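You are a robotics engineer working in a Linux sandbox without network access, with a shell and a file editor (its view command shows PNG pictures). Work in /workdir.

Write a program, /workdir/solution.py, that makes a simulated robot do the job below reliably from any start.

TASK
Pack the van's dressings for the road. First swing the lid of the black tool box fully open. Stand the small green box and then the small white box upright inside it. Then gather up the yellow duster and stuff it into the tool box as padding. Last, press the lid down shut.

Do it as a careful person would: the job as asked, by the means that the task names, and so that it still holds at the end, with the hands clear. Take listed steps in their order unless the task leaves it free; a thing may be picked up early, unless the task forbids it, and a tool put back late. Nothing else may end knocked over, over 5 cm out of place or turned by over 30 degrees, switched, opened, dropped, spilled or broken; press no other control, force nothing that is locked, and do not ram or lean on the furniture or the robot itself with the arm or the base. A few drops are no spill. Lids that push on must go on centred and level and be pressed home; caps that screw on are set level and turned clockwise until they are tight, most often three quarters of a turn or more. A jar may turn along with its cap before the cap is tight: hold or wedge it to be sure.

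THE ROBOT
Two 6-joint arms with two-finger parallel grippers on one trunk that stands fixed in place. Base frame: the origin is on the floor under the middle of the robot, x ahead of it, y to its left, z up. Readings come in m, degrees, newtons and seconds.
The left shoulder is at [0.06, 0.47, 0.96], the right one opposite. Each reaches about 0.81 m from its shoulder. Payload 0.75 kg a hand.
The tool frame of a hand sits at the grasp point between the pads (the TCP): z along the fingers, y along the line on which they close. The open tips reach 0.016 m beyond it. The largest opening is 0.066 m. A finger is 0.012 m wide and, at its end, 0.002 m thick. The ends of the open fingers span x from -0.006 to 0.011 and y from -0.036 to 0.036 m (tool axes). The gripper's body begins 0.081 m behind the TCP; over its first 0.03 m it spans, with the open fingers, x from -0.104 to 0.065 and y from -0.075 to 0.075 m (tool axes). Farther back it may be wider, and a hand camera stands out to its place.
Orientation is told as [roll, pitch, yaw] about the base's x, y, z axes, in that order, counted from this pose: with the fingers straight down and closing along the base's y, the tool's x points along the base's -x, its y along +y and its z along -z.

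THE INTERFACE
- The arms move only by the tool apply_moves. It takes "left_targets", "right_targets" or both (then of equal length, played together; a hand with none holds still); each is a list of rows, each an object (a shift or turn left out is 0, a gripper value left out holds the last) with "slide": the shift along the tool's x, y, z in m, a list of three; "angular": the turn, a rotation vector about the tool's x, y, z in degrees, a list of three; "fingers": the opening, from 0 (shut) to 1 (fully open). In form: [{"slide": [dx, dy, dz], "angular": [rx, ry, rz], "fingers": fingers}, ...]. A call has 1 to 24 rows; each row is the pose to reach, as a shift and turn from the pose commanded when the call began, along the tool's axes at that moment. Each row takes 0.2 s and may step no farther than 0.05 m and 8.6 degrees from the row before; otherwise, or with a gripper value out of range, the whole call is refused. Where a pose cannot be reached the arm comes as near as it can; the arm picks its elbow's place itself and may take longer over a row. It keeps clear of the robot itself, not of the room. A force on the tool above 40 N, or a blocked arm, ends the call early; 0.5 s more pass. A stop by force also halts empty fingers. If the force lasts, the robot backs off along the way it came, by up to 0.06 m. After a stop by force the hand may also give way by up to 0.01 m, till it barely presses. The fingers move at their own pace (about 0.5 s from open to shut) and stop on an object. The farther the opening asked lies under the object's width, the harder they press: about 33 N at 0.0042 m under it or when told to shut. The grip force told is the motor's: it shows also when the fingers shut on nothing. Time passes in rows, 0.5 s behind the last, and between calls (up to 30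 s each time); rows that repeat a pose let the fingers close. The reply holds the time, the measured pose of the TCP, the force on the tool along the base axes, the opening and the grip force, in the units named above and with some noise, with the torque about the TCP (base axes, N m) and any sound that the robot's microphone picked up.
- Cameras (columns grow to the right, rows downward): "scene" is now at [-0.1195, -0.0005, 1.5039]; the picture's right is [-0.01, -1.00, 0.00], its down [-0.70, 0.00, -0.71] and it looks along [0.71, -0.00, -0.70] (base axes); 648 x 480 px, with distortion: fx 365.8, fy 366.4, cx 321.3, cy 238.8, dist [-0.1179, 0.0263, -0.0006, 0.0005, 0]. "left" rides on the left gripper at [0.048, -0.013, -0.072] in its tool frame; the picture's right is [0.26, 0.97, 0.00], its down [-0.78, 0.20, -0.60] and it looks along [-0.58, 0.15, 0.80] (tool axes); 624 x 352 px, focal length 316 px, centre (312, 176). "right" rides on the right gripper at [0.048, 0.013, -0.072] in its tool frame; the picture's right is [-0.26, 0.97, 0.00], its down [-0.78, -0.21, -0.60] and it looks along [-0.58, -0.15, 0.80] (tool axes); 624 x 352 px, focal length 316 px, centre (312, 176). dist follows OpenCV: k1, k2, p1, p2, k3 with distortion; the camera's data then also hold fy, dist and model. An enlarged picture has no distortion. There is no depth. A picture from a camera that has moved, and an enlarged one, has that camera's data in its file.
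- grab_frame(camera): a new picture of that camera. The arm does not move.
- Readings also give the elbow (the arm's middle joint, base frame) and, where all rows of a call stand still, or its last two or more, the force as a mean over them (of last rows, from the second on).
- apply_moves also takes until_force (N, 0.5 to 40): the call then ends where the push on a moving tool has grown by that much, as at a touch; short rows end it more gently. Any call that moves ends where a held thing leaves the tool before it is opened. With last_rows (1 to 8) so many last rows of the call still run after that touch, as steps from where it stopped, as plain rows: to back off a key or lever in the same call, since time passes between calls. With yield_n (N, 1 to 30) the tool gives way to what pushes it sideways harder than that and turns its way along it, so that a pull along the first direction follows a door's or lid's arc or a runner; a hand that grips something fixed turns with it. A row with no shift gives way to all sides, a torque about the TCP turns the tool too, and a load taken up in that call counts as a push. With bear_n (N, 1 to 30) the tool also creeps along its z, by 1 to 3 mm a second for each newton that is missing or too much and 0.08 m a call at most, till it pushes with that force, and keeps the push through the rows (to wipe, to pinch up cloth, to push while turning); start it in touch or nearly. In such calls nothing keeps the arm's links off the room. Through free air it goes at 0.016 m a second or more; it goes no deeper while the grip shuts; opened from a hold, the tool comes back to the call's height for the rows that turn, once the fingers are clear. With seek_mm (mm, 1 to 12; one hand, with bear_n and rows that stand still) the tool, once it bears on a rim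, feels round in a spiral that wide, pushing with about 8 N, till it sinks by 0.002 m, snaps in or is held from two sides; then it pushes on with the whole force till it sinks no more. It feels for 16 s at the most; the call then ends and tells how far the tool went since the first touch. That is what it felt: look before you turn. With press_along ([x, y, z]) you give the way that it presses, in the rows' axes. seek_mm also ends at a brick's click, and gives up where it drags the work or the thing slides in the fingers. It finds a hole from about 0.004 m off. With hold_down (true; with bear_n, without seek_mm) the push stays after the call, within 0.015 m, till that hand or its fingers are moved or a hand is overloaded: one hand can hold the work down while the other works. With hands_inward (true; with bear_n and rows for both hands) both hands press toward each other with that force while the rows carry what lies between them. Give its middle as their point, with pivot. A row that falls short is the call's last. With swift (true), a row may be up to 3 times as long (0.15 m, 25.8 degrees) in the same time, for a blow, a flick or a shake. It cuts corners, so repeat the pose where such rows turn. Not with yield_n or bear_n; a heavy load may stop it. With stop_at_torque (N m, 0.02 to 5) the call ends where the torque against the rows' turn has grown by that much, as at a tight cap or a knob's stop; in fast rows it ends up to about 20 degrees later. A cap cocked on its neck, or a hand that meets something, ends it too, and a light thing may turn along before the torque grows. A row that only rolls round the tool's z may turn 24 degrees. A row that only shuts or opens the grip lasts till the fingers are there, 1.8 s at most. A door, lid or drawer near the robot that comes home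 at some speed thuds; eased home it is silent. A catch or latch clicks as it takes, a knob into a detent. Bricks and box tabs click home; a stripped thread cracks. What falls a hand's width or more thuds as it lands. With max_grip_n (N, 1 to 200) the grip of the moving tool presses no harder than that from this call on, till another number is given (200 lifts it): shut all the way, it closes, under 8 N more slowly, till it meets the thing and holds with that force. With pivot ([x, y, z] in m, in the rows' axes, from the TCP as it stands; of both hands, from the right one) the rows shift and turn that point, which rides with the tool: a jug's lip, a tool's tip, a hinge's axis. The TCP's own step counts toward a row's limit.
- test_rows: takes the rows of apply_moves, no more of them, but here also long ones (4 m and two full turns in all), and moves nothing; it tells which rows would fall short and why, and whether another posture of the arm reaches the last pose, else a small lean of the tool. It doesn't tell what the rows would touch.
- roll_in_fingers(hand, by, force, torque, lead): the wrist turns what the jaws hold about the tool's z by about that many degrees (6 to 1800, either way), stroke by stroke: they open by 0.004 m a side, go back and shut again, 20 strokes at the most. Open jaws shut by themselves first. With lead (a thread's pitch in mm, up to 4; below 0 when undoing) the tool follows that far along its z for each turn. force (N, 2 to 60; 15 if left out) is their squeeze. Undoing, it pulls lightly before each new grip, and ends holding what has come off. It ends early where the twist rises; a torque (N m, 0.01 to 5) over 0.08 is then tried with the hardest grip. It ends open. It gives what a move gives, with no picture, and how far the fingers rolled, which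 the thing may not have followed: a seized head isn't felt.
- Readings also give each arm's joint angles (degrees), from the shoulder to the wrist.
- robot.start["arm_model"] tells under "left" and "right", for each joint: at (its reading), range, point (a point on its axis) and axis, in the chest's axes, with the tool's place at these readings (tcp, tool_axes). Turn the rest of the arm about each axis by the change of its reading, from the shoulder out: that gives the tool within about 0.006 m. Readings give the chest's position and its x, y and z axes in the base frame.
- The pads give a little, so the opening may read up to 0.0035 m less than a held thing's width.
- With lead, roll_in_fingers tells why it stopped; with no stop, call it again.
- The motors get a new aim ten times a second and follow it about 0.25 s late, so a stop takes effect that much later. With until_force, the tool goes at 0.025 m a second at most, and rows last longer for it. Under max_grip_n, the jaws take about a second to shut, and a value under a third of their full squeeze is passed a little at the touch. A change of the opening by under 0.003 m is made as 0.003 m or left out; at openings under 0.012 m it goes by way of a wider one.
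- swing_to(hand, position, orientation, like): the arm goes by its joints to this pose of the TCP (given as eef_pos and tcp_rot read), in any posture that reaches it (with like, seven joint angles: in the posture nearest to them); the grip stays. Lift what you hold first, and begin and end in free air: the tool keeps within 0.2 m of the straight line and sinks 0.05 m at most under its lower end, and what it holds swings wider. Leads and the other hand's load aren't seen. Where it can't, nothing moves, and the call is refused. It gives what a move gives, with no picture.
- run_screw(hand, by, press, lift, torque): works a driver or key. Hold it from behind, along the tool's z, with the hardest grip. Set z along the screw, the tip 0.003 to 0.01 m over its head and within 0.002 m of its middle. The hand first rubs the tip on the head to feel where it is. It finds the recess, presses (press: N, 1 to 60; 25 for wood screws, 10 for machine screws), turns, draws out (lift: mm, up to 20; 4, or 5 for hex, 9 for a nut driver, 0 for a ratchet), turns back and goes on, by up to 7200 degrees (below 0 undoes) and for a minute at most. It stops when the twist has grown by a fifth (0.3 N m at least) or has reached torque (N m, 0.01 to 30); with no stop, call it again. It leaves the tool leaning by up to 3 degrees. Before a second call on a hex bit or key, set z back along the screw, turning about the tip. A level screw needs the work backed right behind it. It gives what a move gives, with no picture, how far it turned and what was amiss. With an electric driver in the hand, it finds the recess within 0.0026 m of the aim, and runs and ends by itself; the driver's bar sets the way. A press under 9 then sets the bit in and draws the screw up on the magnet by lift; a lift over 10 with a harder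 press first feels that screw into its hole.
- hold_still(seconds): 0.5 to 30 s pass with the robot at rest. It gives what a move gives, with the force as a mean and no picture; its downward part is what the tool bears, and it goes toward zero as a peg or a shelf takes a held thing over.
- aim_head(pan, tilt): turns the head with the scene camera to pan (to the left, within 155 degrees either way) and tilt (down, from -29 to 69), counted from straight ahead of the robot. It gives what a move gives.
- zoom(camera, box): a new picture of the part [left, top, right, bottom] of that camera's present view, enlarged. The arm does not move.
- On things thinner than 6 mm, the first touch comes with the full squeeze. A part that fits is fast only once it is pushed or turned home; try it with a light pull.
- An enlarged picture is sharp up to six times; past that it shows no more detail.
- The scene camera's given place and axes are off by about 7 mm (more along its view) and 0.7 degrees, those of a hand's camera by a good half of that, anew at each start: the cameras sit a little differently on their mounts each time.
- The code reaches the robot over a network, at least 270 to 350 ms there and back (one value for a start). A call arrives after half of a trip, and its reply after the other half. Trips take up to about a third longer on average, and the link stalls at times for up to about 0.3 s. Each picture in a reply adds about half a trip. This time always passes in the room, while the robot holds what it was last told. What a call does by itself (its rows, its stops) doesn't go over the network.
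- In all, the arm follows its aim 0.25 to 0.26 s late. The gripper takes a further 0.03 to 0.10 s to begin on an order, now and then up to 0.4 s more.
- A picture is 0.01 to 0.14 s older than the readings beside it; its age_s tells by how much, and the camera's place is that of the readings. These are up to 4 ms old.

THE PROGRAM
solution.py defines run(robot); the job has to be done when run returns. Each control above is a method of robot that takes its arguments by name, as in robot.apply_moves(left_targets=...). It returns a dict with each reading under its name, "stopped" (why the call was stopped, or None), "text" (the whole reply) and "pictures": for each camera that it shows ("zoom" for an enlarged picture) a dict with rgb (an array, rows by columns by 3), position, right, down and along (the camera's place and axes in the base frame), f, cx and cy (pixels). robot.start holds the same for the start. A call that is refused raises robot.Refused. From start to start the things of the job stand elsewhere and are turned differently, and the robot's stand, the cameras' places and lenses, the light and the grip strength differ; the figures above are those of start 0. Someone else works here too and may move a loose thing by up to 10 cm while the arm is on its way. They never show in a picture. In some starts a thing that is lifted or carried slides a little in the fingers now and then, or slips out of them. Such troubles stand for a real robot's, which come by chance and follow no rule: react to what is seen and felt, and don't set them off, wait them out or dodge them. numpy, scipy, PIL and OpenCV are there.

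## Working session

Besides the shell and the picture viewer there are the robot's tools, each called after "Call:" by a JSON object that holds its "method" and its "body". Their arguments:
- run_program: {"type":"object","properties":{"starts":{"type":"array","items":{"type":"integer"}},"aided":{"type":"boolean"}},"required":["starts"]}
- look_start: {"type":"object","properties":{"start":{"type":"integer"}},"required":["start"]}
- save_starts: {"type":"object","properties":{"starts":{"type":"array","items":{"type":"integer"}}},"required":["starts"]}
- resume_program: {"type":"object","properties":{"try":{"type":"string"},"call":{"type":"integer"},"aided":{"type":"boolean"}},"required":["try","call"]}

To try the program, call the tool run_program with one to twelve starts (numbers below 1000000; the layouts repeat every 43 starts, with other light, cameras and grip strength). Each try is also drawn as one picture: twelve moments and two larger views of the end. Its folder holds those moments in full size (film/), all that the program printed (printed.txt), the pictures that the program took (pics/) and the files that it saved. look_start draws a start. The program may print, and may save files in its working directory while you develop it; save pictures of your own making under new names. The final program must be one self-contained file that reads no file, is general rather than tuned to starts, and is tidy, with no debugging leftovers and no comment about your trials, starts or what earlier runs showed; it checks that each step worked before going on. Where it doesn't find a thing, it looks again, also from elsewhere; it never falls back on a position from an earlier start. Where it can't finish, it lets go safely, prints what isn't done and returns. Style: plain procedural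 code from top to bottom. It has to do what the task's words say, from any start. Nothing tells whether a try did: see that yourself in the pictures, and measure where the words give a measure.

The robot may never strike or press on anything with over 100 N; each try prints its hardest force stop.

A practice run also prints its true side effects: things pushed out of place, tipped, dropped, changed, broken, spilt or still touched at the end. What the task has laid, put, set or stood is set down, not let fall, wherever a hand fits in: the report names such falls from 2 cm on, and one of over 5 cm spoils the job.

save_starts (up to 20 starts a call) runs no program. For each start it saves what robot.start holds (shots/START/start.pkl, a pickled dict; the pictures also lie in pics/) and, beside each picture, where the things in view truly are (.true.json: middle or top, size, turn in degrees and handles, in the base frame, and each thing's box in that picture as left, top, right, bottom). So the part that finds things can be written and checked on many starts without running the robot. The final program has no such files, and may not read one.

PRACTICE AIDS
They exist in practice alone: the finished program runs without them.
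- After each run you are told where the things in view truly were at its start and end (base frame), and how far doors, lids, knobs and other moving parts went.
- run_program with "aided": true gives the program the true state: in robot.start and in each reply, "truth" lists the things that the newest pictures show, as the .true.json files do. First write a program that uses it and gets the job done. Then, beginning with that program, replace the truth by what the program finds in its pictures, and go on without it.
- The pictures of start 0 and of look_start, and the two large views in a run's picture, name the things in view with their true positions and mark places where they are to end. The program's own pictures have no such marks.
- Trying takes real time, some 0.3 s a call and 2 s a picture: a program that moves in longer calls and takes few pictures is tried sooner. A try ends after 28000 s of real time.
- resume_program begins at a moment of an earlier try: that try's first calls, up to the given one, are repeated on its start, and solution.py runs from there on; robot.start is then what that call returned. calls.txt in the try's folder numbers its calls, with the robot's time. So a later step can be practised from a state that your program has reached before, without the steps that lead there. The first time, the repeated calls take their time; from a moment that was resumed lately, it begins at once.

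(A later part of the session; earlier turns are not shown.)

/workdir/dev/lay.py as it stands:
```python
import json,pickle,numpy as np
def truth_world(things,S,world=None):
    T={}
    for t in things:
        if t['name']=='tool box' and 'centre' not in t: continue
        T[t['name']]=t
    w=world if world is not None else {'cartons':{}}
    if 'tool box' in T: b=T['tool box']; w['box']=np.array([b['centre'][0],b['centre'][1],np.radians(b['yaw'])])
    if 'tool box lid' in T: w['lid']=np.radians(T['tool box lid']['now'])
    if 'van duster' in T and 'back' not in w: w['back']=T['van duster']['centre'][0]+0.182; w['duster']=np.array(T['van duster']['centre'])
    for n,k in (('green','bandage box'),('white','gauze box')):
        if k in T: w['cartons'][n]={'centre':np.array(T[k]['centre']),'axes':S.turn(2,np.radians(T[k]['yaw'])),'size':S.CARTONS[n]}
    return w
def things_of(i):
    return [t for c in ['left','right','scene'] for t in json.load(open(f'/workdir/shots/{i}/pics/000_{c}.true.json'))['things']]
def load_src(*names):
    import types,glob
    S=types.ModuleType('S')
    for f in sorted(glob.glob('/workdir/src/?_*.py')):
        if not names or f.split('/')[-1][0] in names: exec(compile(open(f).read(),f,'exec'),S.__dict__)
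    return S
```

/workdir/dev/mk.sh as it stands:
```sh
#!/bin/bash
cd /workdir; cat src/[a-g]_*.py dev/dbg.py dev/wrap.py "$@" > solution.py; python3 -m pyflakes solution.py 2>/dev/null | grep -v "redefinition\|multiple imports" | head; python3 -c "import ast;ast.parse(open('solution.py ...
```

Call:
{"method": "run_program", "body": {"starts": [170,135,164,129,136,140], "aided": true}}

```text
start 170: the program ran to its end; ended at 165 s after 71 calls; force stops 0; side effects: none; picture: runs/031_start170/film.png
truly, at the start (base frame, m): tool box lid middle [0.46, -0.088, 1.12], turned to 68.0 degrees (shut 0.0, open 105.0); bandage box middle [0.424, -0.259, 0.912], turned 84.0 degrees; tool box top [0.458, 0.017, 0.884], turned -179.0 degrees; gauze box middle [0.384, -0.364, 0.92], turned 0.0 degrees; van duster middle [0.473, 0.4, 0.881], its own corners [[0.284, 0.496, 0.882], [0.296, 0.294, 0.881], [0.654, 0.31, 0.881], [0.643, 0.512, 0.881]], 100% lying open; tool box middle [0.458, 0.017, 0.941], turned -179.0 degrees; torch middle [0.42, 0.6, 0.902], turned -70.0 degrees; loading list board middle [0.641, 0.45, 1.242], turned -90.0 degrees; gate key middle [0.641, -0.355, 1.25], turned -90.0 degrees; daily check board middle [0.641, 0.65, 1.242], turned -90.0 degrees; kiosk key middle [0.641, -0.28, 1.25], turned -90.0 degrees; cleaning list board middle [0.641, 0.25, 1.242], turned -90.0 degrees; ramp key middle [0.641, -0.205, 1.25], turned -90.0 degrees
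truly, at the end (base frame, m): tool box lid middle [0.46, -0.156, 1.097], turned to 105.0 degrees (shut 0.0, open 105.0); bandage box middle [0.424, -0.259, 0.912], turned 84.0 degrees; tool box top [0.458, 0.018, 0.884], turned -179.0 degrees; gauze box middle [0.384, -0.364, 0.92], turned 0.0 degrees; van duster middle [0.415, 0.012, 0.905], its own corners [[0.401, 0.051, 0.885], [0.406, 0.035, 0.885], [0.39, -0.018, 0.885], [0.434, 0.005, 0.885]], 18% lying open; tool box middle [0.458, 0.018, 0.942], turned -179.0 degrees; torch middle [0.42, 0.6, 0.902], turned -70.0 degrees; loading list board middle [0.641, 0.45, 1.242], turned -90.0 degrees; gate key middle [0.641, -0.355, 1.25], turned -90.0 degrees; daily check board middle [0.641, 0.65, 1.242], turned -90.0 degrees; kiosk key middle [0.641, -0.28, 1.25], turned -90.0 degrees; cleaning list board middle [0.641, 0.25, 1.242], turned -90.0 degrees; ramp key middle [0.641, -0.205, 1.25], turned -90.0 degrees
truly, parts that move: tool box lid turns from 0 (shut) to 105 (open) degrees: 68 at the start, 68 to 105 on the way, 105 at the end

start 135: the program ran to its end; ended at 192 s after 79 calls; force stops 0; side effects: none; picture: runs/031_start135/film.png
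truly, at the start (base frame, m): tool box lid middle [0.397, -0.065, 1.12], turned to 68.0 degrees (shut 0.0, open 105.0); bandage box middle [0.348, -0.142, 0.912], turned 53.0 degrees; tool box top [0.391, 0.04, 0.884], turned -177.0 degrees; gauze box middle [0.405, -0.308, 0.92], turned 141.0 degrees; van duster middle [0.423, 0.45, 0.881], its own corners [[0.234, 0.546, 0.882], [0.246, 0.344, 0.881], [0.604, 0.36, 0.881], [0.593, 0.562, 0.881]], 100% lying open; tool box middle [0.391, 0.04, 0.941], turned -177.0 degrees; loading list board middle [0.591, 0.5, 1.242], turned -90.0 degrees; torch middle [0.37, 0.65, 0.902], turned -70.0 degrees; gate key middle [0.591, -0.305, 1.25], turned -90.0 degrees; cleaning list board middle [0.591, 0.3, 1.242], turned -90.0 degrees; daily check board middle [0.591, 0.7, 1.242], turned -90.0 degrees; kiosk key middle [0.591, -0.23, 1.25], turned -90.0 degrees; ramp key middle [0.591, -0.155, 1.25], turned -90.0 degrees
truly, at the end (base frame, m): tool box lid middle [0.4, -0.134, 1.097], turned to 105.0 degrees (shut 0.0, open 105.0); bandage box middle [0.348, -0.142, 0.912], turned 53.0 degrees; tool box top [0.39, 0.041, 0.884], turned -177.0 degrees; gauze box middle [0.405, -0.308, 0.92], turned 141.0 degrees; van duster middle [0.329, 0.062, 0.901], its own corners [[0.432, 0.088, 0.887], [0.258, 0.068, 0.885], [0.279, 0.046, 0.887], [0.32, 0.046, 0.885]], 21% lying open; tool box middle [0.39, 0.041, 0.941], turned -177.0 degrees; loading list board middle [0.591, 0.5, 1.242], turned -90.0 degrees; torch middle [0.37, 0.65, 0.902], turned -70.0 degrees; gate key middle [0.591, -0.305, 1.25], turned -90.0 degrees; cleaning list board middle [0.591, 0.3, 1.242], turned -90.0 degrees; daily check board middle [0.591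, 0.7, 1.242], turned -90.0 degrees; kiosk key middle [0.591, -0.23, 1.25], turned -90.0 degrees; ramp key middle [0.598, -0.155, 1.25], turned -95.0 degrees
truly, parts that move: tool box lid turns from 0 (shut) to 105 (open) degrees: 68 at the start, 68 to 105 on the way, 105 at the end

start 164: the program ran to its end; ended at 140 s after 63 calls; force stops 0; side effects: none; picture: runs/031_start164/film.png
truly, at the start (base frame, m): tool box lid middle [0.492, -0.079, 1.12], turned to 68.0 degrees (shut 0.0, open 105.0); bandage box middle [0.394, -0.209, 0.912], turned 61.0 degrees; tool box top [0.507, 0.025, 0.884], turned 172.0 degrees; gauze box middle [0.48, -0.24, 0.92], turned 35.0 degrees; van duster middle [0.523, 0.4, 0.881], its own corners [[0.334, 0.496, 0.882], [0.346, 0.294, 0.881], [0.704, 0.31, 0.881], [0.693, 0.512, 0.881]], 100% lying open; tool box middle [0.507, 0.025, 0.941], turned 172.0 degrees; torch middle [0.47, 0.6, 0.902], turned -70.0 degrees; loading list board middle [0.691, 0.45, 1.242], turned -90.0 degrees; gate key middle [0.691, -0.355, 1.25], turned -90.0 degrees; daily check board middle [0.691, 0.65, 1.242], turned -90.0 degrees; kiosk key middle [0.691, -0.28, 1.25], turned -90.0 degrees
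truly, at the end (base frame, m): tool box lid middle [0.483, -0.148, 1.097], turned to 105.0 degrees (shut 0.0, open 105.0); bandage box middle [0.394, -0.209, 0.912], turned 61.0 degrees; tool box top [0.507, 0.025, 0.884], turned 172.0 degrees; gauze box middle [0.48, -0.24, 0.92], turned 35.0 degrees; van duster middle [0.414, 0.039, 0.905], its own corners [[0.443, 0.05, 0.895], [0.416, 0.014, 0.885], [0.48, 0.058, 0.885], [0.405, 0.057, 0.885]], 19% lying open; tool box middle [0.507, 0.025, 0.942], turned 172.0 degrees; torch middle [0.47, 0.6, 0.902], turned -70.0 degrees; loading list board middle [0.691, 0.45, 1.242], turned -90.0 degrees; gate key middle [0.691, -0.355, 1.25], turned -90.0 degrees; kiosk key middle [0.691, -0.28, 1.25], turned -90.0 degrees; daily check board middle [0.691, 0.65, 1.242], turned -90.0 degrees
truly, parts that move: tool box lid turns from 0 (shut) to 105 (open) degrees: 68 at the start, 68 to 105 on the way, 105 at the end

start 129: the program ran to its end; ended at 111 s after 52 calls; force stops 0; side effects: none; picture: runs/031_start129/film.png
truly, at the start (base frame, m): tool box lid middle [0.363, 0.076, 1.12], turned to 68.0 degrees (shut 0.0, open 105.0); bandage box middle [0.404, -0.296, 0.912], turned -122.0 degrees; gauze box middle [0.35, -0.454, 0.92], turned 109.0 degrees; van duster middle [0.473, 0.35, 0.881], its own corners [[0.284, 0.446, 0.882], [0.296, 0.244, 0.881], [0.654, 0.26, 0.881], [0.643, 0.462, 0.881]], 100% lying open; tool box middle [0.443, 0.008, 0.941], turned 50.0 degrees; torch middle [0.42, 0.55, 0.902], turned -70.0 degrees; gate key middle [0.641, -0.405, 1.25], turned -90.0 degrees; loading list board middle [0.641, 0.4, 1.242], turned -90.0 degrees; kiosk key middle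 [0.641, -0.33, 1.25], turned -90.0 degrees; daily check board middle [0.641, 0.6, 1.242], turned -90.0 degrees; ramp key middle [0.641, -0.255, 1.25], turned -90.0 degrees; cleaning list board middle [0.641, 0.2, 1.242], turned -90.0 degrees
truly, at the end (base frame, m): tool box lid middle [0.31, 0.121, 1.097], turned to 105.0 degrees (shut 0.0, open 105.0); bandage box middle [0.404, -0.296, 0.912], turned -122.0 degrees; gauze box middle [0.35, -0.454, 0.92], turned 109.0 degrees; van duster middle [0.521, 0.096, 0.902], its own corners [[0.534, 0.106, 0.885], [0.598, 0.088, 0.888], [0.471, 0.186, 0.915], [0.598, 0.085, 0.885]], 27% lying open; tool box middle [0.443, 0.008, 0.942], turned 50.0 degrees; torch middle [0.42, 0.55, 0.902], turned -70.0 degrees; gate key middle [0.641, -0.405, 1.25], turned -90.0 degrees; loading list board middle [0.641, 0.4, 1.242], turned -90.0 degrees; kiosk key middle [0.641, -0.33, 1.25], turned -90.0 degrees; daily check board middle [0.641, 0.6, 1.242], turned -90.0 degrees; ramp key middle [0.641, -0.255, 1.25], turned -90.0 degrees; cleaning list board middle [0.641, 0.2, 1.242], turned -90.0 degrees
truly, parts that move: tool box lid turns from 0 (shut) to 105 (open) degrees: 68 at the start, 68 to 105 on the way, 105 at the end

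start 136: the program ran to its end; ended at 435 s after 171 calls; force stops 0; side effects: van duster on the floor; picture: runs/031_start136/film.png
truly, at the start (base frame, m): tool box lid middle [0.505, -0.04, 1.12], turned to 68.0 degrees (shut 0.0, open 105.0); bandage box middle [0.339, -0.289, 0.912], turned 141.0 degrees; tool box top [0.4, -0.04, 0.884], turned -90.0 degrees; gauze box middle [0.411, -0.398, 0.92], turned 153.0 degrees; van duster middle [0.473, 0.3, 0.881], its own corners [[0.284, 0.396, 0.882], [0.296, 0.194, 0.881], [0.654, 0.21, 0.881], [0.643, 0.412, 0.881]], 100% lying open; tool box middle [0.4, -0.04, 0.941], turned -90.0 degrees; torch middle [0.42, 0.5, 0.902], turned -70.0 degrees; gate key middle [0.641, -0.455, 1.25], turned -90.0 degrees; kiosk key middle [0.641, -0.38, 1.25], turned -90.0 degrees; daily check board middle [0.641, 0.55, 1.242], turned -90.0 degrees; loading list board middle [0.641, 0.35, 1.242], turned -90.0 degrees; ramp key middle [0.641, -0.305, 1.25], turned -90.0 degrees
truly, at the end (base frame, m): tool box lid middle [0.574, -0.04, 1.097], turned to 105.0 degrees (shut 0.0, open 105.0); bandage box middle [0.339, -0.289, 0.912], turned 141.0 degrees; gauze box middle [0.411, -0.398, 0.92], turned 153.0 degrees; tool box middle [0.4, -0.04, 0.942], turned -90.0 degrees; torch middle [0.42, 0.5, 0.902], turned -70.0 degrees; gate key middle [0.641, -0.455, 1.25], turned -90.0 degrees; kiosk key middle [0.641, -0.38, 1.25], turned -90.0 degrees; daily check board middle [0.641, 0.55, 1.242], turned -90.0 degrees; loading list board middle [0.641, 0.35, 1.242], turned -90.0 degrees; ramp key middle [0.641, -0.305, 1.25], turned -90.0 degrees
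truly, parts that move: tool box lid turns from 0 (shut) to 105 (open) degrees: 68 at the start, 68 to 105 on the way, 105 at the end
Stopped: the duster is not seen. Not done: stuff the duster in, press the lid shut, take the hands away.

start 140: the program ran to its end; ended at 131 s after 55 calls; force stops 0; side effects: none; picture: runs/031_start140/film.png
truly, at the start (base frame, m): tool box lid middle [0.492, 0.059, 1.12], turned to 68.0 degrees (shut 0.0, open 105.0); bandage box middle [0.352, -0.186, 0.912], turned 8.0 degrees; tool box top [0.387, 0.065, 0.884], turned -93.0 degrees; gauze box middle [0.261, -0.35, 0.92], turned -15.0 degrees; van duster middle [0.373, 0.4, 0.881], its own corners [[0.184, 0.496, 0.882], [0.196, 0.294, 0.881], [0.554, 0.31, 0.881], [0.543, 0.512, 0.881]], 100% lying open; tool box middle [0.387, 0.065, 0.941], turned -93.0 degrees; loading list board middle [0.541, 0.45, 1.242], turned -90.0 degrees; gate key middle [0.541, -0.355, 1.25], turned -90.0 degrees; torch middle [0.32, 0.6, 0.902], turned -70.0 degrees; daily check board middle [0.541, 0.65, 1.242], turned -90.0 degrees; kiosk key middle [0.541, -0.28, 1.25], turned -90.0 degrees; cleaning list board middle [0.541, 0.25, 1.242], turned -90.0 degrees; ramp key middle [0.541, -0.205, 1.25], turned -90.0 degrees
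truly, at the end (base frame, m): tool box lid middle [0.528, 0.064, 1.099], turned to 103.5 degrees (shut 0.0, open 105.0); bandage box middle [0.352, -0.186, 0.912], turned 8.0 degrees; tool box top [0.356, 0.067, 0.884], turned -91.0 degrees; gauze box middle [0.261, -0.35, 0.92], turned -15.0 degrees; van duster middle [0.346, 0.085, 0.9], its own corners [[0.404, 0.142, 0.887], [0.276, 0.109, 0.885], [0.295, 0.079, 0.89], [0.411, 0.062, 0.885]], 27% lying open; tool box middle [0.356, 0.067, 0.942], turned -91.0 degrees; loading list board middle [0.541, 0.45, 1.242], turned -90.0 degrees; gate key middle [0.541, -0.355, 1.25], turned -90.0 degrees; torch middle [0.32, 0.6, 0.902], turned -70.0 degrees; kiosk key middle [0.541, -0.28, 1.25], turned -90.0 degrees; daily check board middle [0.541, 0.65, 1.242], turned -90.0 degrees; cleaning list board middle [0.565, 0.25, 1.242], turned -90.0 degrees; ramp key middle [0.541, -0.205, 1.25], turned -90.0 degrees
truly, parts that move: tool box lid turns from 0 (shut) to 105 (open) degrees: 68 at the start, 68 to 103.5 on the way, 103.5 at the end
```

```bash
cd /workdir/dev; python3 rep.py ../runs/031_* 2>&1 | cut -c1-250; python3 showlog.py ../runs/031_start136 | grep -i "SPOIL\|take_duster\|cloth_at\|rim_lift\|DROP"; cat ../src/[a-g]_*.py > ../solution.py; cp ../solution.py ../solution_v1.py; python3 lint.py ../solution.py
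```

```text
031_start129 L0 b[-258 -166   32] t0 g[-414 -226   40] t0 cloth max[188  93  17] box moved 0/0 F30 cpu12
     o o D12 c0/0 c409/0 c391/0 
031_start135 L6 b[ 52 181  32] t0 g[  3 349  40] t0 cloth max[138  81  30] box moved 1/1 F26 cpu18
Traceback (most recent call last):
  File "/workdir/dev/rep.py", line 34, in <module>
    elif w[0]=='plan_rim_lift': short.append('TUCK%d'%(float(w[3])*1e3))
                                                       ~~~~~^^^^^^
ValueError: could not convert string to float: 'room'
   # take_duster -> True
   # SPOIL 0.012 [-0.221  0.213  0.08 ]
   # DROP room 0.012 [-0.221  0.213  0.08 ]
   # cloth_at_box 0 0 
   # cloth_at_box 0 0 
   # cloth_at_box 0 0 
   # cloth_at_box 0 0 
   # cloth_at_box 0 0 
   # cloth_at_box 0 0 
unused globals set()
long [] lines 1684
```

Call:
{"method": "run_program", "body": {"starts": [172,173,174,175,176,177,178,179,180,181,182,183]}}

```text
start 172: the program ran to its end; ended at 287 s after 114 calls; force stops 0; side effects: none; picture: runs/032_start172/film.png
truly, at the start (base frame, m): tool box lid middle [0.363, 0.076, 1.12], turned to 68.0 degrees (shut 0.0, open 105.0); bandage box middle [0.404, -0.296, 0.912], turned -122.0 degrees; gauze box middle [0.35, -0.454, 0.92], turned 109.0 degrees; van duster middle [0.473, 0.35, 0.881], its own corners [[0.284, 0.446, 0.882], [0.296, 0.244, 0.881], [0.654, 0.26, 0.881], [0.643, 0.462, 0.881]], 100% lying open; tool box middle [0.443, 0.008, 0.941], turned 50.0 degrees; torch middle [0.42, 0.55, 0.902], turned -70.0 degrees; gate key middle [0.641, -0.405, 1.25], turned -90.0 degrees; loading list board middle [0.641, 0.4, 1.242], turned -90.0 degrees; kiosk key middle [0.641, -0.33, 1.25], turned -90.0 degrees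; daily check board middle [0.641, 0.6, 1.242], turned -90.0 degrees; ramp key middle [0.641, -0.255, 1.25], turned -90.0 degrees; cleaning list board middle [0.641, 0.2, 1.242], turned -90.0 degrees
truly, at the end (base frame, m): tool box lid middle [0.444, 0.007, 1.047], turned to -0.0 degrees (shut 0.0, open 105.0); van duster middle [0.511, 0.079, 0.903], its own corners [[0.477, 0.141, 0.896], [0.465, 0.078, 0.885], [0.511, 0.133, 0.887], [0.487, 0.074, 0.886]], 20% lying open; tool box middle [0.443, 0.008, 0.941], turned 50.0 degrees; torch middle [0.42, 0.55, 0.902], turned -70.0 degrees; gate key middle [0.641, -0.405, 1.25], turned -90.0 degrees; loading list board middle [0.641, 0.4, 1.242], turned -90.0 degrees; kiosk key middle [0.641, -0.33, 1.25], turned -90.0 degrees; daily check board middle [0.641, 0.6, 1.242], turned -90.0 degrees; ramp key middle [0.641, -0.255, 1.25], turned -90.0 degrees; cleaning list board middle [0.641, 0.2, 1.242], turned -90.0 degrees
truly, parts that move: tool box lid turns from 0 (shut) to 105 (open) degrees: 68 at the start, -0 to 105 on the way, -0 at the end

start 173: the program ran to its end; ended at 392 s after 155 calls; force stops 0; side effects: none; picture: runs/032_start173/film.png
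truly, at the start (base frame, m): tool box lid middle [0.389, -0.006, 1.12], turned to 68.0 degrees (shut 0.0, open 105.0); bandage box middle [0.512, -0.235, 0.912], turned 176.0 degrees; gauze box middle [0.382, -0.324, 0.92], turned 174.0 degrees; van duster middle [0.523, 0.35, 0.881], its own corners [[0.334, 0.446, 0.882], [0.346, 0.244, 0.881], [0.704, 0.26, 0.881], [0.693, 0.462, 0.881]], 100% lying open; tool box middle [0.491, 0.019, 0.941], turned 104.0 degrees; torch middle [0.47, 0.55, 0.902], turned -70.0 degrees; gate key middle [0.691, -0.405, 1.25], turned -90.0 degrees; loading list board middle [0.691, 0.4, 1.242], turned -90.0 degrees; kiosk key middle [0.691, -0.33, 1.25], turned -90.0 degrees; daily check board middle [0.691, 0.6, 1.242], turned -90.0 degrees
truly, at the end (base frame, m): tool box lid middle [0.492, 0.019, 1.047], turned to -0.0 degrees (shut 0.0, open 105.0); bandage box middle [0.483, 0.101, 0.916], turned 135.0 degrees; gauze box middle [0.506, -0.004, 0.924], turned 121.0 degrees; van duster middle [0.457, 0.07, 0.928], its own corners [[0.42, 0.086, 0.886], [0.462, 0.092, 0.891], [0.417, 0.08, 0.885], [0.497, 0.045, 0.885]], 21% lying open; tool box middle [0.491, 0.019, 0.941], turned 104.0 degrees; torch middle [0.47, 0.55, 0.902], turned -70.0 degrees; gate key middle [0.691, -0.405, 1.25], turned -90.0 degrees; loading list board middle [0.691, 0.4, 1.242], turned -90.0 degrees; kiosk key middle [0.691, -0.33, 1.25], turned -90.0 degrees; daily check board middle [0.691, 0.6, 1.242], turned -90.0 degrees
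truly, parts that move: tool box lid turns from 0 (shut) to 105 (open) degrees: 68 at the start, -0 to 105 on the way, -0 at the end

start 174: the program ran to its end; ended at 433 s after 176 calls; force stops 1, the hardest at 40 N; side effects: none; picture: runs/032_start174/film.png
truly, at the start (base frame, m): tool box lid middle [0.36, 0.029, 1.12], turned to 68.0 degrees (shut 0.0, open 105.0); bandage box middle [0.345, -0.209, 0.912], turned -14.0 degrees; gauze box middle [0.435, -0.362, 0.92], turned -110.0 degrees; van duster middle [0.473, 0.4, 0.881], its own corners [[0.284, 0.496, 0.882], [0.296, 0.294, 0.881], [0.654, 0.31, 0.881], [0.643, 0.512, 0.881]], 100% lying open; tool box middle [0.465, 0.041, 0.941], turned 96.0 degrees; torch middle [0.42, 0.6, 0.902], turned -70.0 degrees; loading list board middle [0.641, 0.45, 1.242], turned -90.0 degrees; gate key middle [0.641, -0.355, 1.25], turned -90.0 degrees; daily check board middle [0.641, 0.65, 1.242], turned -90.0 degrees; kiosk key middle [0.641, -0.28, 1.25], turned -90.0 degrees; cleaning list board middle [0.641, 0.25, 1.242], turned -90.0 degrees; ramp key middle [0.641, -0.205, 1.25], turned -90.0 degrees
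truly, at the end (base frame, m): tool box lid middle [0.466, 0.041, 1.047], turned to -0.0 degrees (shut 0.0, open 105.0); gauze box middle [0.444, 0.048, 0.924], turned -98.0 degrees; van duster middle [0.45, 0.082, 0.932], its own corners [[0.476, 0.165, 0.885], [0.409, 0.153, 0.885], [0.417, 0.02, 0.89], [0.505, 0.045, 0.886]], 32% lying open; tool box middle [0.465, 0.041, 0.941], turned 96.0 degrees; torch middle [0.42, 0.6, 0.902], turned -70.0 degrees; loading list board middle [0.641, 0.45, 1.242], turned -90.0 degrees; gate key middle [0.641, -0.355, 1.25], turned -90.0 degrees; daily check board middle [0.641, 0.65, 1.242], turned -90.0 degrees; kiosk key middle [0.641, -0.28, 1.25], turned -90.0 degrees; cleaning list board middle [0.641, 0.25, 1.242], turned -90.0 degrees; ramp key middle [0.641, -0.205, 1.25], turned -90.0 degrees
truly, parts that move: tool box lid turns from 0 (shut) to 105 (open) degrees: 68 at the start, -0 to 105 on the way, -0 at the end

start 175: the program ran to its end; ended at 443 s after 176 calls; force stops 1, the hardest at 40 N; side effects: none; picture: runs/032_start175/film.png
truly, at the start (base frame, m): tool box lid middle [0.368, -0.038, 1.12], turned to 68.0 degrees (shut 0.0, open 105.0); bandage box middle [0.273, -0.255, 0.912], turned 90.0 degrees; gauze box middle [0.3, -0.401, 0.92], turned 17.0 degrees; van duster middle [0.423, 0.35, 0.881], its own corners [[0.234, 0.446, 0.882], [0.246, 0.244, 0.881], [0.604, 0.26, 0.881], [0.593, 0.462, 0.881]], 100% lying open; tool box middle [0.473, -0.038, 0.941], turned 90.0 degrees; torch middle [0.37, 0.55, 0.902], turned -70.0 degrees; gate key middle [0.591, -0.405, 1.25], turned -90.0 degrees; loading list board middle [0.591, 0.4, 1.242], turned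 -90.0 degrees; daily check board middle [0.591, 0.6, 1.242], turned -90.0 degrees; kiosk key middle [0.591, -0.33, 1.25], turned -90.0 degrees; ramp key middle [0.591, -0.255, 1.25], turned -90.0 degrees; cleaning list board middle [0.591, 0.2, 1.242], turned -90.0 degrees
truly, at the end (base frame, m): tool box lid middle [0.475, -0.038, 1.047], turned to -0.0 degrees (shut 0.0, open 105.0); bandage box middle [0.446, -0.08, 0.916], turned 110.0 degrees; gauze box middle [0.475, 0.085, 0.924], turned -87.0 degrees; van duster middle [0.463, -0.012, 0.927], its own corners [[0.5, 0.109, 0.92], [0.47, 0.051, 0.885], [0.386, -0.049, 0.885], [0.457, -0.038, 0.9]], 21% lying open; tool box middle [0.474, -0.038, 0.941], turned 90.0 degrees; torch middle [0.37, 0.55, 0.902], turned -70.0 degrees; gate key middle [0.591, -0.405, 1.25], turned -90.0 degrees; loading list board middle [0.591, 0.4, 1.242], turned -90.0 degrees; daily check board middle [0.591, 0.6, 1.242], turned -90.0 degrees; kiosk key middle [0.591, -0.33, 1.25], turned -90.0 degrees; ramp key middle [0.591, -0.255, 1.25], turned -90.0 degrees; cleaning list board middle [0.591, 0.2, 1.242], turned -90.0 degrees
truly, parts that move: tool box lid turns from 0 (shut) to 105 (open) degrees: 68 at the start, -0 to 105 on the way, -0 at the end

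start 176: the program ran to its end; ended at 306 s after 116 calls; force stops 0; side effects: none; picture: runs/032_start176/film.png
truly, at the start (base frame, m): tool box lid middle [0.352, 0.108, 1.12], turned to 68.0 degrees (shut 0.0, open 105.0); bandage box middle [0.33, -0.278, 0.912], turned -96.0 degrees; gauze box middle [0.39, -0.357, 0.92], turned -174.0 degrees; van duster middle [0.473, 0.4, 0.881], its own corners [[0.284, 0.496, 0.882], [0.296, 0.294, 0.881], [0.654, 0.31, 0.881], [0.643, 0.512, 0.881]], 100% lying open; tool box middle [0.439, 0.048, 0.941], turned 55.0 degrees; torch middle [0.42, 0.6, 0.902], turned -70.0 degrees; loading list board middle [0.641, 0.45, 1.242], turned -90.0 degrees; gate key middle [0.641, -0.355, 1.25], turned -90.0 degrees; kiosk key middle [0.641, -0.28, 1.25], turned -90.0 degrees; daily check board middle [0.641, 0.65, 1.242], turned -90.0 degrees; cleaning list board middle [0.641, 0.25, 1.242], turned -90.0 degrees; ramp key middle [0.641, -0.205, 1.25], turned -90.0 degrees
truly, at the end (base frame, m): tool box lid middle [0.44, 0.047, 1.047], turned to -0.0 degrees (shut 0.0, open 105.0); bandage box middle [0.404, -0.023, 0.916], turned 26.0 degrees; tool box top [0.439, 0.048, 0.884], turned 55.0 degrees; gauze box middle [0.423, 0.068, 0.924], turned -109.0 degrees; van duster middle [0.496, 0.156, 0.903], its own corners [[0.517, 0.214, 0.885], [0.476, 0.158, 0.885], [0.514, 0.14, 0.885], [0.487, 0.142, 0.885]], 26% lying open; tool box middle [0.439, 0.048, 0.941], turned 55.0 degrees; torch middle [0.42, 0.6, 0.902], turned -70.0 degrees; loading list board middle [0.641, 0.45, 1.242], turned -90.0 degrees; gate key middle [0.641, -0.355, 1.25], turned -90.0 degrees; kiosk key middle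 [0.641, -0.28, 1.25], turned -90.0 degrees; daily check board middle [0.641, 0.65, 1.242], turned -90.0 degrees; cleaning list board middle [0.641, 0.25, 1.242], turned -90.0 degrees; ramp key middle [0.641, -0.205, 1.25], turned -90.0 degrees
truly, parts that move: tool box lid turns from 0 (shut) to 105 (open) degrees: 68 at the start, -0 to 105 on the way, -0 at the end

start 177: the program ran to its end; ended at 200 s after 78 calls; force stops 0; side effects: bandage box tipped; bandage box was let fall 3 cm into its place; picture: runs/032_start177/film.png
truly, at the start (base frame, m): tool box lid middle [0.344, 0.063, 1.12], turned to 68.0 degrees (shut 0.0, open 105.0); bandage box middle [0.43, -0.209, 0.912], turned 154.0 degrees; gauze box middle [0.455, -0.408, 0.92], turned 110.0 degrees; van duster middle [0.473, 0.4, 0.881], its own corners [[0.284, 0.496, 0.882], [0.296, 0.294, 0.881], [0.654, 0.31, 0.881], [0.643, 0.512, 0.881]], 100% lying open; tool box middle [0.449, 0.059, 0.941], turned 88.0 degrees; torch middle [0.42, 0.6, 0.902], turned -70.0 degrees; loading list board middle [0.641, 0.45, 1.242], turned -90.0 degrees; gate key middle [0.641, -0.355, 1.25], turned -90.0 degrees; daily check board middle [0.641, 0.65, 1.242], turned -90.0 degrees; kiosk key middle [0.641, -0.28, 1.25], turned -90.0 degrees; cleaning list board middle [0.641, 0.25, 1.242], turned -90.0 degrees; ramp key middle [0.641, -0.205, 1.25], turned -90.0 degrees
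truly, at the end (base frame, m): tool box lid middle [0.275, 0.066, 1.097], turned to 105.0 degrees (shut 0.0, open 105.0); bandage box middle [0.451, -0.194, 0.913], turned 15.0 degrees; gauze box middle [0.455, -0.408, 0.92], turned 110.0 degrees; van duster middle [0.473, 0.4, 0.881], its own corners [[0.284, 0.496, 0.882], [0.296, 0.294, 0.881], [0.654, 0.31, 0.881], [0.643, 0.512, 0.881]], 100% lying open; tool box middle [0.449, 0.059, 0.942], turned 88.0 degrees; torch middle [0.42, 0.6, 0.902], turned -70.0 degrees; loading list board middle [0.641, 0.45, 1.242], turned -90.0 degrees; gate key middle [0.641, -0.355, 1.25], turned -90.0 degrees; daily check board middle [0.641, 0.65, 1.242], turned -90.0 degrees; kiosk key middle [0.641, -0.28, 1.25], turned -90.0 degrees; cleaning list board middle [0.641, 0.25, 1.242], turned -90.0 degrees; ramp key middle [0.641, -0.205, 1.25], turned -90.0 degrees
truly, parts that move: tool box lid turns from 0 (shut) to 105 (open) degrees: 68 at the start, 68 to 105 on the way, 105 at the end
Stopped: the green box does not stand in the tool box. Not done: stand the green box in, stand the white box in, stuff the duster in, press the lid shut, take the hands away.

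start 178: the program ran to its end; ended at 465 s after 179 calls; force stops 0; side effects: none; picture: runs/032_start178/film.png
truly, at the start (base frame, m): tool box lid middle [0.397, -0.065, 1.12], turned to 68.0 degrees (shut 0.0, open 105.0); bandage box middle [0.348, -0.142, 0.912], turned 53.0 degrees; tool box top [0.391, 0.04, 0.884], turned -177.0 degrees; gauze box middle [0.405, -0.308, 0.92], turned 141.0 degrees; van duster middle [0.423, 0.45, 0.881], its own corners [[0.234, 0.546, 0.882], [0.246, 0.344, 0.881], [0.604, 0.36, 0.881], [0.593, 0.562, 0.881]], 100% lying open; tool box middle [0.391, 0.04, 0.941], turned -177.0 degrees; loading list board middle [0.591, 0.5, 1.242], turned -90.0 degrees; torch middle [0.37, 0.65, 0.902], turned -70.0 degrees; gate key middle [0.591, -0.305, 1.25], turned -90.0 degrees; cleaning list board middle [0.591, 0.3, 1.242], turned -90.0 degrees; daily check board middle [0.591, 0.7, 1.242], turned -90.0 degrees; kiosk key middle [0.591, -0.23, 1.25], turned -90.0 degrees; ramp key middle [0.591, -0.155, 1.25], turned -90.0 degrees
truly, at the end (base frame, m): tool box lid middle [0.391, 0.041, 1.047], turned to -0.0 degrees (shut 0.0, open 105.0); bandage box middle [0.264, 0.031, 0.916], turned 19.0 degrees; gauze box middle [0.367, 0.044, 0.924], turned -27.0 degrees; van duster middle [0.465, 0.042, 0.908], its own corners [[0.462, 0.089, 0.886], [0.451, 0.019, 0.886], [0.418, -0.039, 0.886], [0.509, 0.092, 0.885]], 22% lying open; tool box middle [0.391, 0.04, 0.941], turned -177.0 degrees; loading list board middle [0.591, 0.5, 1.242], turned -90.0 degrees; torch middle [0.37, 0.65, 0.902], turned -70.0 degrees; gate key middle [0.591, -0.305, 1.25], turned -90.0 degrees; cleaning list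 board middle [0.591, 0.3, 1.242], turned -90.0 degrees; daily check board middle [0.591, 0.7, 1.242], turned -90.0 degrees; kiosk key middle [0.591, -0.23, 1.25], turned -90.0 degrees; ramp key middle [0.591, -0.155, 1.25], turned -91.0 degrees
truly, parts that move: tool box lid turns from 0 (shut) to 105 (open) degrees: 68 at the start, -0 to 105 on the way, -0 at the end

start 179: the program ran to its end; ended at 306 s after 118 calls; force stops 0; side effects: none; picture: runs/032_start179/film.png
truly, at the start (base frame, m): tool box lid middle [0.505, -0.04, 1.12], turned to 68.0 degrees (shut 0.0, open 105.0); bandage box middle [0.339, -0.289, 0.912], turned 141.0 degrees; tool box top [0.4, -0.04, 0.884], turned -90.0 degrees; gauze box middle [0.411, -0.398, 0.92], turned 153.0 degrees; van duster middle [0.473, 0.3, 0.881], its own corners [[0.284, 0.396, 0.882], [0.296, 0.194, 0.881], [0.654, 0.21, 0.881], [0.643, 0.412, 0.881]], 100% lying open; tool box middle [0.4, -0.04, 0.941], turned -90.0 degrees; torch middle [0.42, 0.5, 0.902], turned -70.0 degrees; gate key middle [0.641, -0.455, 1.25], turned -90.0 degrees; kiosk key middle [0.641, -0.38, 1.25], turned -90.0 degrees; daily check board middle [0.641, 0.55, 1.242], turned -90.0 degrees; loading list board middle [0.641, 0.35, 1.242], turned -90.0 degrees; ramp key middle [0.641, -0.305, 1.25], turned -90.0 degrees
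truly, at the end (base frame, m): tool box lid middle [0.395, -0.047, 1.047], turned to -0.0 degrees (shut 0.0, open 105.0); bandage box middle [0.43, -0.166, 0.916], turned -33.0 degrees; tool box top [0.396, -0.047, 0.884], turned -89.0 degrees; gauze box middle [0.411, -0.064, 0.924], turned -132.0 degrees; van duster middle [0.4, 0.029, 0.899], its own corners [[0.391, 0.073, 0.885], [0.352, 0.035, 0.885], [0.467, -0.014, 0.886], [0.374, -0.022, 0.886]], 22% lying open; tool box middle [0.396, -0.047, 0.941], turned -89.0 degrees; torch middle [0.42, 0.5, 0.902], turned -70.0 degrees; gate key middle [0.641, -0.455, 1.25], turned -90.0 degrees; daily check board middle [0.641, 0.55, 1.242], turned -90.0 degrees; kiosk key middle [0.641, -0.38, 1.25], turned -90.0 degrees; loading list board middle [0.641, 0.35, 1.242], turned -90.0 degrees; ramp key middle [0.641, -0.305, 1.25], turned -90.0 degrees
truly, parts that move: tool box lid turns from 0 (shut) to 105 (open) degrees: 68 at the start, -0 to 105 on the way, -0 at the end

start 180: the program ran to its end; ended at 431 s after 170 calls; force stops 0; side effects: none; picture: runs/032_start180/film.png
truly, at the start (base frame, m): tool box lid middle [0.418, 0.092, 1.12], turned to 68.0 degrees (shut 0.0, open 105.0); bandage box middle [0.494, -0.302, 0.912], turned 175.0 degrees; gauze box middle [0.402, -0.267, 0.92], turned -50.0 degrees; van duster middle [0.523, 0.4, 0.881], its own corners [[0.334, 0.496, 0.882], [0.346, 0.294, 0.881], [0.704, 0.31, 0.881], [0.693, 0.512, 0.881]], 100% lying open; tool box middle [0.521, 0.071, 0.941], turned 78.0 degrees; torch middle [0.47, 0.6, 0.902], turned -70.0 degrees; loading list board middle [0.691, 0.45, 1.242], turned -90.0 degrees; gate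 key middle [0.691, -0.355, 1.25], turned -90.0 degrees; kiosk key middle [0.691, -0.28, 1.25], turned -90.0 degrees; daily check board middle [0.691, 0.65, 1.242], turned -90.0 degrees
truly, at the end (base frame, m): tool box lid middle [0.522, 0.071, 1.047], turned to -0.0 degrees (shut 0.0, open 105.0); bandage box middle [0.531, 0.011, 0.916], turned -128.0 degrees; gauze box middle [0.509, 0.182, 0.924], turned 80.0 degrees; van duster middle [0.547, 0.104, 0.904], its own corners [[0.525, 0.14, 0.892], [0.474, 0.116, 0.885], [0.583, 0.105, 0.885], [0.574, 0.115, 0.887]], 18% lying open; tool box middle [0.521, 0.071, 0.941], turned 78.0 degrees; torch middle [0.47, 0.6, 0.902], turned -70.0 degrees; loading list board middle [0.691, 0.45, 1.242], turned -90.0 degrees; gate key middle [0.691, -0.355, 1.25], turned -90.0 degrees; kiosk key middle [0.691, -0.28, 1.25], turned -90.0 degrees; daily check board middle [0.691, 0.65, 1.242], turned -90.0 degrees
truly, parts that move: tool box lid turns from 0 (shut) to 105 (open) degrees: 68 at the start, -0 to 105 on the way, -0 at the end

start 181: the program ran to its end; ended at 338 s after 137 calls; force stops 0; side effects: none; picture: runs/032_start181/film.png
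truly, at the start (base frame, m): tool box lid middle [0.338, 0.043, 1.12], turned to 68.0 degrees (shut 0.0, open 105.0); bandage box middle [0.383, -0.354, 0.912], turned 176.0 degrees; gauze box middle [0.397, -0.222, 0.92], turned -93.0 degrees; van duster middle [0.473, 0.4, 0.881], its own corners [[0.284, 0.496, 0.882], [0.296, 0.294, 0.881], [0.654, 0.31, 0.881], [0.643, 0.512, 0.881]], 100% lying open; tool box middle [0.443, 0.042, 0.941], turned 89.0 degrees; torch middle [0.42, 0.6, 0.902], turned -70.0 degrees; loading list board middle [0.641, 0.45, 1.242], turned -90.0 degrees; gate key middle [0.641, -0.355, 1.25], turned -90.0 degrees; kiosk key middle [0.641, -0.28, 1.25], turned -90.0 degrees; daily check board middle [0.641, 0.65, 1.242], turned -90.0 degrees; cleaning list board middle [0.641, 0.25, 1.242], turned -90.0 degrees; ramp key middle [0.641, -0.205, 1.25], turned -90.0 degrees
truly, at the end (base frame, m): tool box lid middle [0.444, 0.042, 1.047], turned to -0.0 degrees (shut 0.0, open 105.0); bandage box middle [0.436, 0.169, 0.916], turned 88.0 degrees; tool box top [0.443, 0.042, 0.884], turned 89.0 degrees; gauze box middle [0.459, -0.022, 0.924], turned -107.0 degrees; van duster middle [0.453, 0.101, 0.906], its own corners [[0.464, 0.13, 0.92], [0.439, 0.116, 0.885], [0.481, 0.049, 0.885], [0.458, 0.135, 0.885]], 23% lying open; tool box middle [0.443, 0.042, 0.941], turned 89.0 degrees; torch middle [0.42, 0.6, 0.902], turned -70.0 degrees; loading list board middle [0.641, 0.45, 1.242], turned -90.0 degrees; gate key middle [0.641, -0.355, 1.25], turned -90.0 degrees; kiosk key middle [0.641, -0.28, 1.25], turned -90.0 degrees; daily check board middle [0.641, 0.65, 1.242], turned -90.0 degrees; cleaning list board middle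 [0.641, 0.25, 1.242], turned -90.0 degrees; ramp key middle [0.641, -0.205, 1.25], turned -90.0 degrees
truly, parts that move: tool box lid turns from 0 (shut) to 105 (open) degrees: 68 at the start, -0 to 105 on the way, -0 at the end

start 182: the program ran to its end; ended at 287 s after 113 calls; force stops 0; side effects: none; picture: runs/032_start182/film.png
truly, at the start (base frame, m): tool box lid middle [0.293, 0.113, 1.12], turned to 68.0 degrees (shut 0.0, open 105.0); bandage box middle [0.341, -0.212, 0.912], turned 7.0 degrees; gauze box middle [0.383, -0.288, 0.92], turned -63.0 degrees; van duster middle [0.473, 0.45, 0.881], its own corners [[0.284, 0.546, 0.882], [0.296, 0.344, 0.881], [0.654, 0.36, 0.881], [0.643, 0.562, 0.881]], 100% lying open; tool box middle [0.396, 0.09, 0.941], turned 78.0 degrees; torch middle [0.42, 0.65, 0.902], turned -70.0 degrees; loading list board middle [0.641, 0.5, 1.242], turned -90.0 degrees; gate key middle [0.641, -0.305, 1.25], turned -90.0 degrees; cleaning list board middle [0.641, 0.3, 1.242], turned -90.0 degrees; daily check board middle [0.641, 0.7, 1.242], turned -90.0 degrees; kiosk key middle [0.641, -0.23, 1.25], turned -90.0 degrees
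truly, at the end (base frame, m): tool box lid middle [0.398, 0.09, 1.047], turned to -0.0 degrees (shut 0.0, open 105.0); bandage box middle [0.42, 0.0, 0.916], turned 34.0 degrees; tool box top [0.397, 0.09, 0.884], turned 78.0 degrees; gauze box middle [0.337, -0.029, 0.924], turned 110.0 degrees; van duster middle [0.416, 0.14, 0.908], its own corners [[0.38, 0.174, 0.885], [0.346, 0.141, 0.885], [0.375, 0.108, 0.885], [0.47, 0.161, 0.885]], 21% lying open; tool box middle [0.397, 0.09, 0.941], turned 78.0 degrees; torch middle [0.42, 0.65, 0.902], turned -70.0 degrees; loading list board middle [0.641, 0.5, 1.242], turned -90.0 degrees; gate key middle [0.641, -0.305, 1.25], turned -90.0 degrees; cleaning list board middle [0.641, 0.3, 1.242], turned -90.0 degrees; daily check board middle [0.641, 0.7, 1.242], turned -90.0 degrees; kiosk key middle [0.641, -0.23, 1.25], turned -90.0 degrees
truly, parts that move: tool box lid turns from 0 (shut) to 105 (open) degrees: 68 at the start, -0 to 105 on the way, -0 at the end

start 183: the program ran to its end; ended at 371 s after 140 calls; force stops 0; side effects: none; picture: runs/032_start183/film.png
truly, at the start (base frame, m): tool box lid middle [0.492, 0.059, 1.12], turned to 68.0 degrees (shut 0.0, open 105.0); bandage box middle [0.352, -0.186, 0.912], turned 8.0 degrees; tool box top [0.387, 0.065, 0.884], turned -93.0 degrees; gauze box middle [0.261, -0.35, 0.92], turned -15.0 degrees; van duster middle [0.373, 0.4, 0.881], its own corners [[0.184, 0.496, 0.882], [0.196, 0.294, 0.881], [0.554, 0.31, 0.881], [0.543, 0.512, 0.881]], 100% lying open; tool box middle [0.387, 0.065, 0.941], turned -93.0 degrees; loading list board middle [0.541, 0.45, 1.242], turned -90.0 degrees; gate key middle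 [0.541, -0.355, 1.25], turned -90.0 degrees; torch middle [0.32, 0.6, 0.902], turned -70.0 degrees; daily check board middle [0.541, 0.65, 1.242], turned -90.0 degrees; kiosk key middle [0.541, -0.28, 1.25], turned -90.0 degrees; cleaning list board middle [0.541, 0.25, 1.242], turned -90.0 degrees; ramp key middle [0.541, -0.205, 1.25], turned -90.0 degrees
truly, at the end (base frame, m): tool box lid middle [0.399, 0.064, 1.047], turned to -0.0 degrees (shut 0.0, open 105.0); bandage box middle [0.389, -0.057, 0.916], turned 107.0 degrees; tool box top [0.4, 0.063, 0.884], turned -92.0 degrees; gauze box middle [0.397, 0.048, 0.924], turned 89.0 degrees; van duster middle [0.387, 0.149, 0.9], its own corners [[0.426, 0.22, 0.887], [0.345, 0.176, 0.886], [0.423, 0.081, 0.887], [0.423, 0.091, 0.888]], 22% lying open; tool box middle [0.4, 0.063, 0.941], turned -92.0 degrees; loading list board middle [0.541, 0.45, 1.242], turned -90.0 degrees; gate key middle [0.541, -0.355, 1.25], turned -90.0 degrees; torch middle [0.32, 0.6, 0.902], turned -70.0 degrees; kiosk key middle [0.541, -0.28, 1.25], turned -90.0 degrees; daily check board middle [0.541, 0.65, 1.242], turned -90.0 degrees; cleaning list board middle [0.565, 0.25, 1.242], turned -90.0 degrees; ramp key middle [0.541, -0.205, 1.25], turned -90.0 degrees
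truly, parts that move: tool box lid turns from 0 (shut) to 105 (open) degrees: 68 at the start, -0 to 105 on the way, -0 at the end
```

```bash
cd /workdir; cut -c1-200 runs/032_start177/calls.txt | sed -n 20,80p; ls runs/032_start177/pics/*.png | xargs -n1 basename | tr '\n' ' '
```

```text
20 51.6 s apply_moves
21 53.9 s apply_moves
22 54.2 s grab_frame
23 57.2 s apply_moves
24 58.4 s apply_moves
25 60.8 s apply_moves
26 62.2 s apply_moves
27 65.4 s apply_moves
28 66.8 s apply_moves
29 70.3 s apply_moves
30 71.3 s swing_to
31 76.9 s apply_moves
32 78.3 s apply_moves
33 78.6 s zoom
34 79.5 s zoom
35 84.7 s apply_moves
36 90.4 s apply_moves
37 93.0 s apply_moves
38 93.3 s grab_frame
39 101.0 s apply_moves
40 103.5 s apply_moves
41 103.8 s zoom
42 104.8 s zoom
43 110.1 s apply_moves
44 111.3 s apply_moves
45 112.5 s apply_moves
46 112.8 s grab_frame
47 119.5 s apply_moves
48 119.8 s zoom
49 120.6 s zoom
50 125.9 s apply_moves
51 126.2 s grab_frame
52 132.7 s apply_moves
53 133.1 s zoom
54 134.0 s zoom
55 139.9 s apply_moves
56 140.2 s grab_frame
57 147.2 s apply_moves
58 147.5 s zoom
59 148.4 s zoom
60 153.6 s apply_moves
61 153.8 s grab_frame
62 160.5 s apply_moves
63 160.8 s zoom
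64 161.7 s zoom
65 167.6 s apply_moves
66 167.9 s grab_frame
67 174.8 s apply_moves
68 175.0 s zoom
69 175.9 s zoom
70 180.6 s apply_moves
71 180.9 s grab_frame
72 186.6 s apply_moves
73 186.8 s zoom
74 187.7 s zoom
75 192.9 s apply_moves
76 193.2 s grab_frame
77 196.2 s apply_moves
78 200.0 s apply_moves
000_left.png 000_right.png 000_scene.png 004_scene.png 006_scene.png 007_zoom.png 008_zoom.png 009_zoom.png 018_zoom.png 019_zoom.png 020_zoom.png 021_zoom.png 022_zoom.png 026_right.png 041_zoom.png 042_zoom.png 048_right.png 052_zoom.png 053_zoom.png 058_right.png 061_zoom.png 062_zoom.png 065_right.png 068_zoom.png 069_zoom.png 072_right.png 074_zoom.png 076_zoom.png 078_right.png 081_zoom.png 082_zoom.png 084_right.png 087_zoom.png 088_zoom.png 090_right.png 093_zoom.png 094_zoom.png 096_right.png 
```

View /workdir/runs/032_start177/film.png

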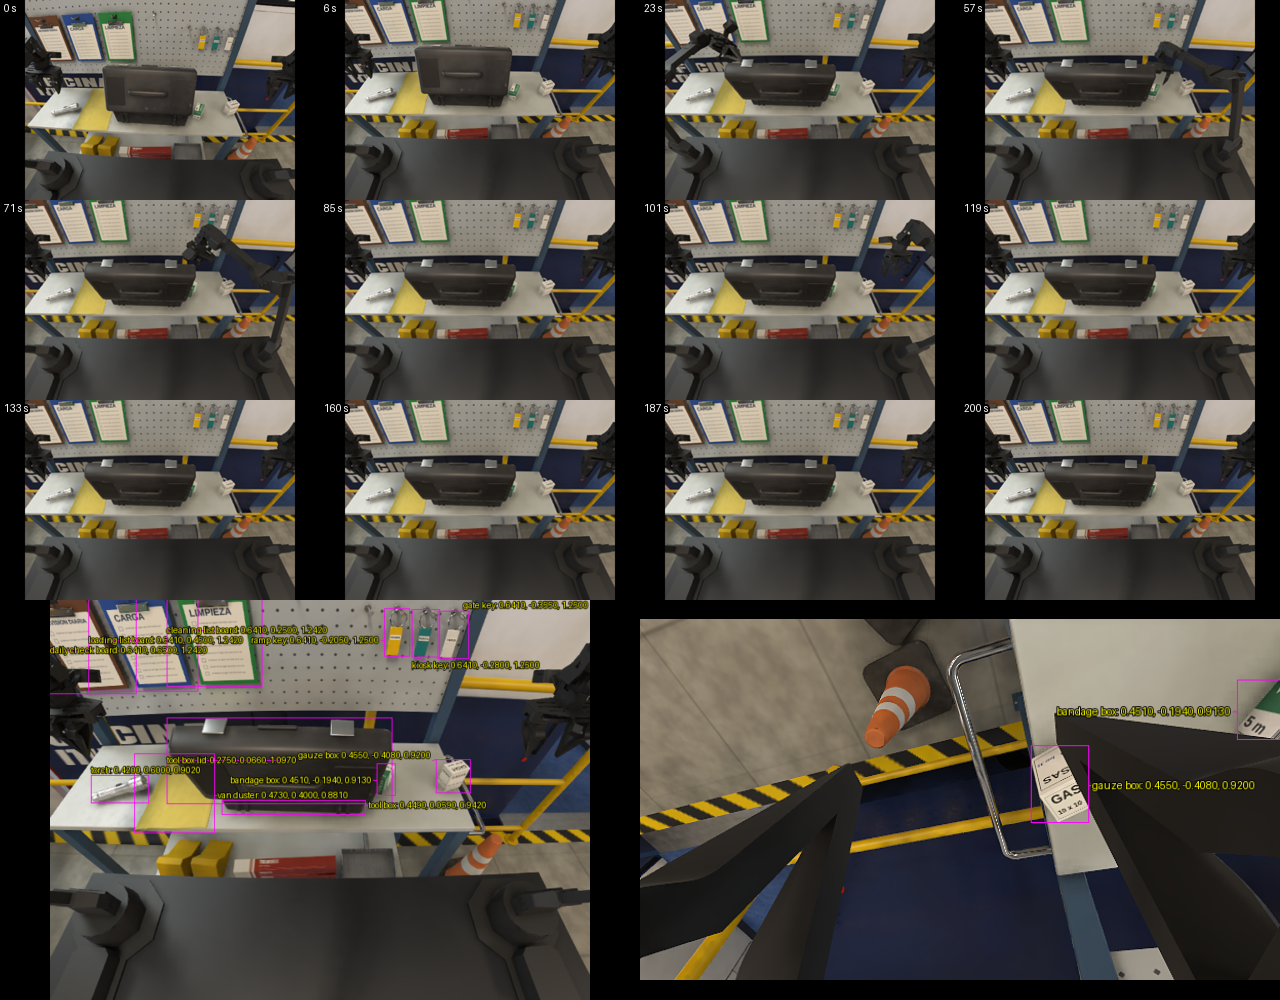

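```bash
cd /workdir; sed -i "s/short.append('TUCK%d'%(float(w\[3\])\*1e3))/short.append('RIM')/" dev/rep.py; dev/mk.sh; python3 -c "
import cv2,numpy as np
fs=['026_right','048_right','058_right','065_right']
ims=[cv2.imread('runs/032_start177/pics/%s.png'%f) for f in fs]
cv2.imwrite('/tmp/a.jpg',np.vstack([np.hstack(ims[:2]),np.hstack(ims[2:])]))"
```

```text
(no output)
```

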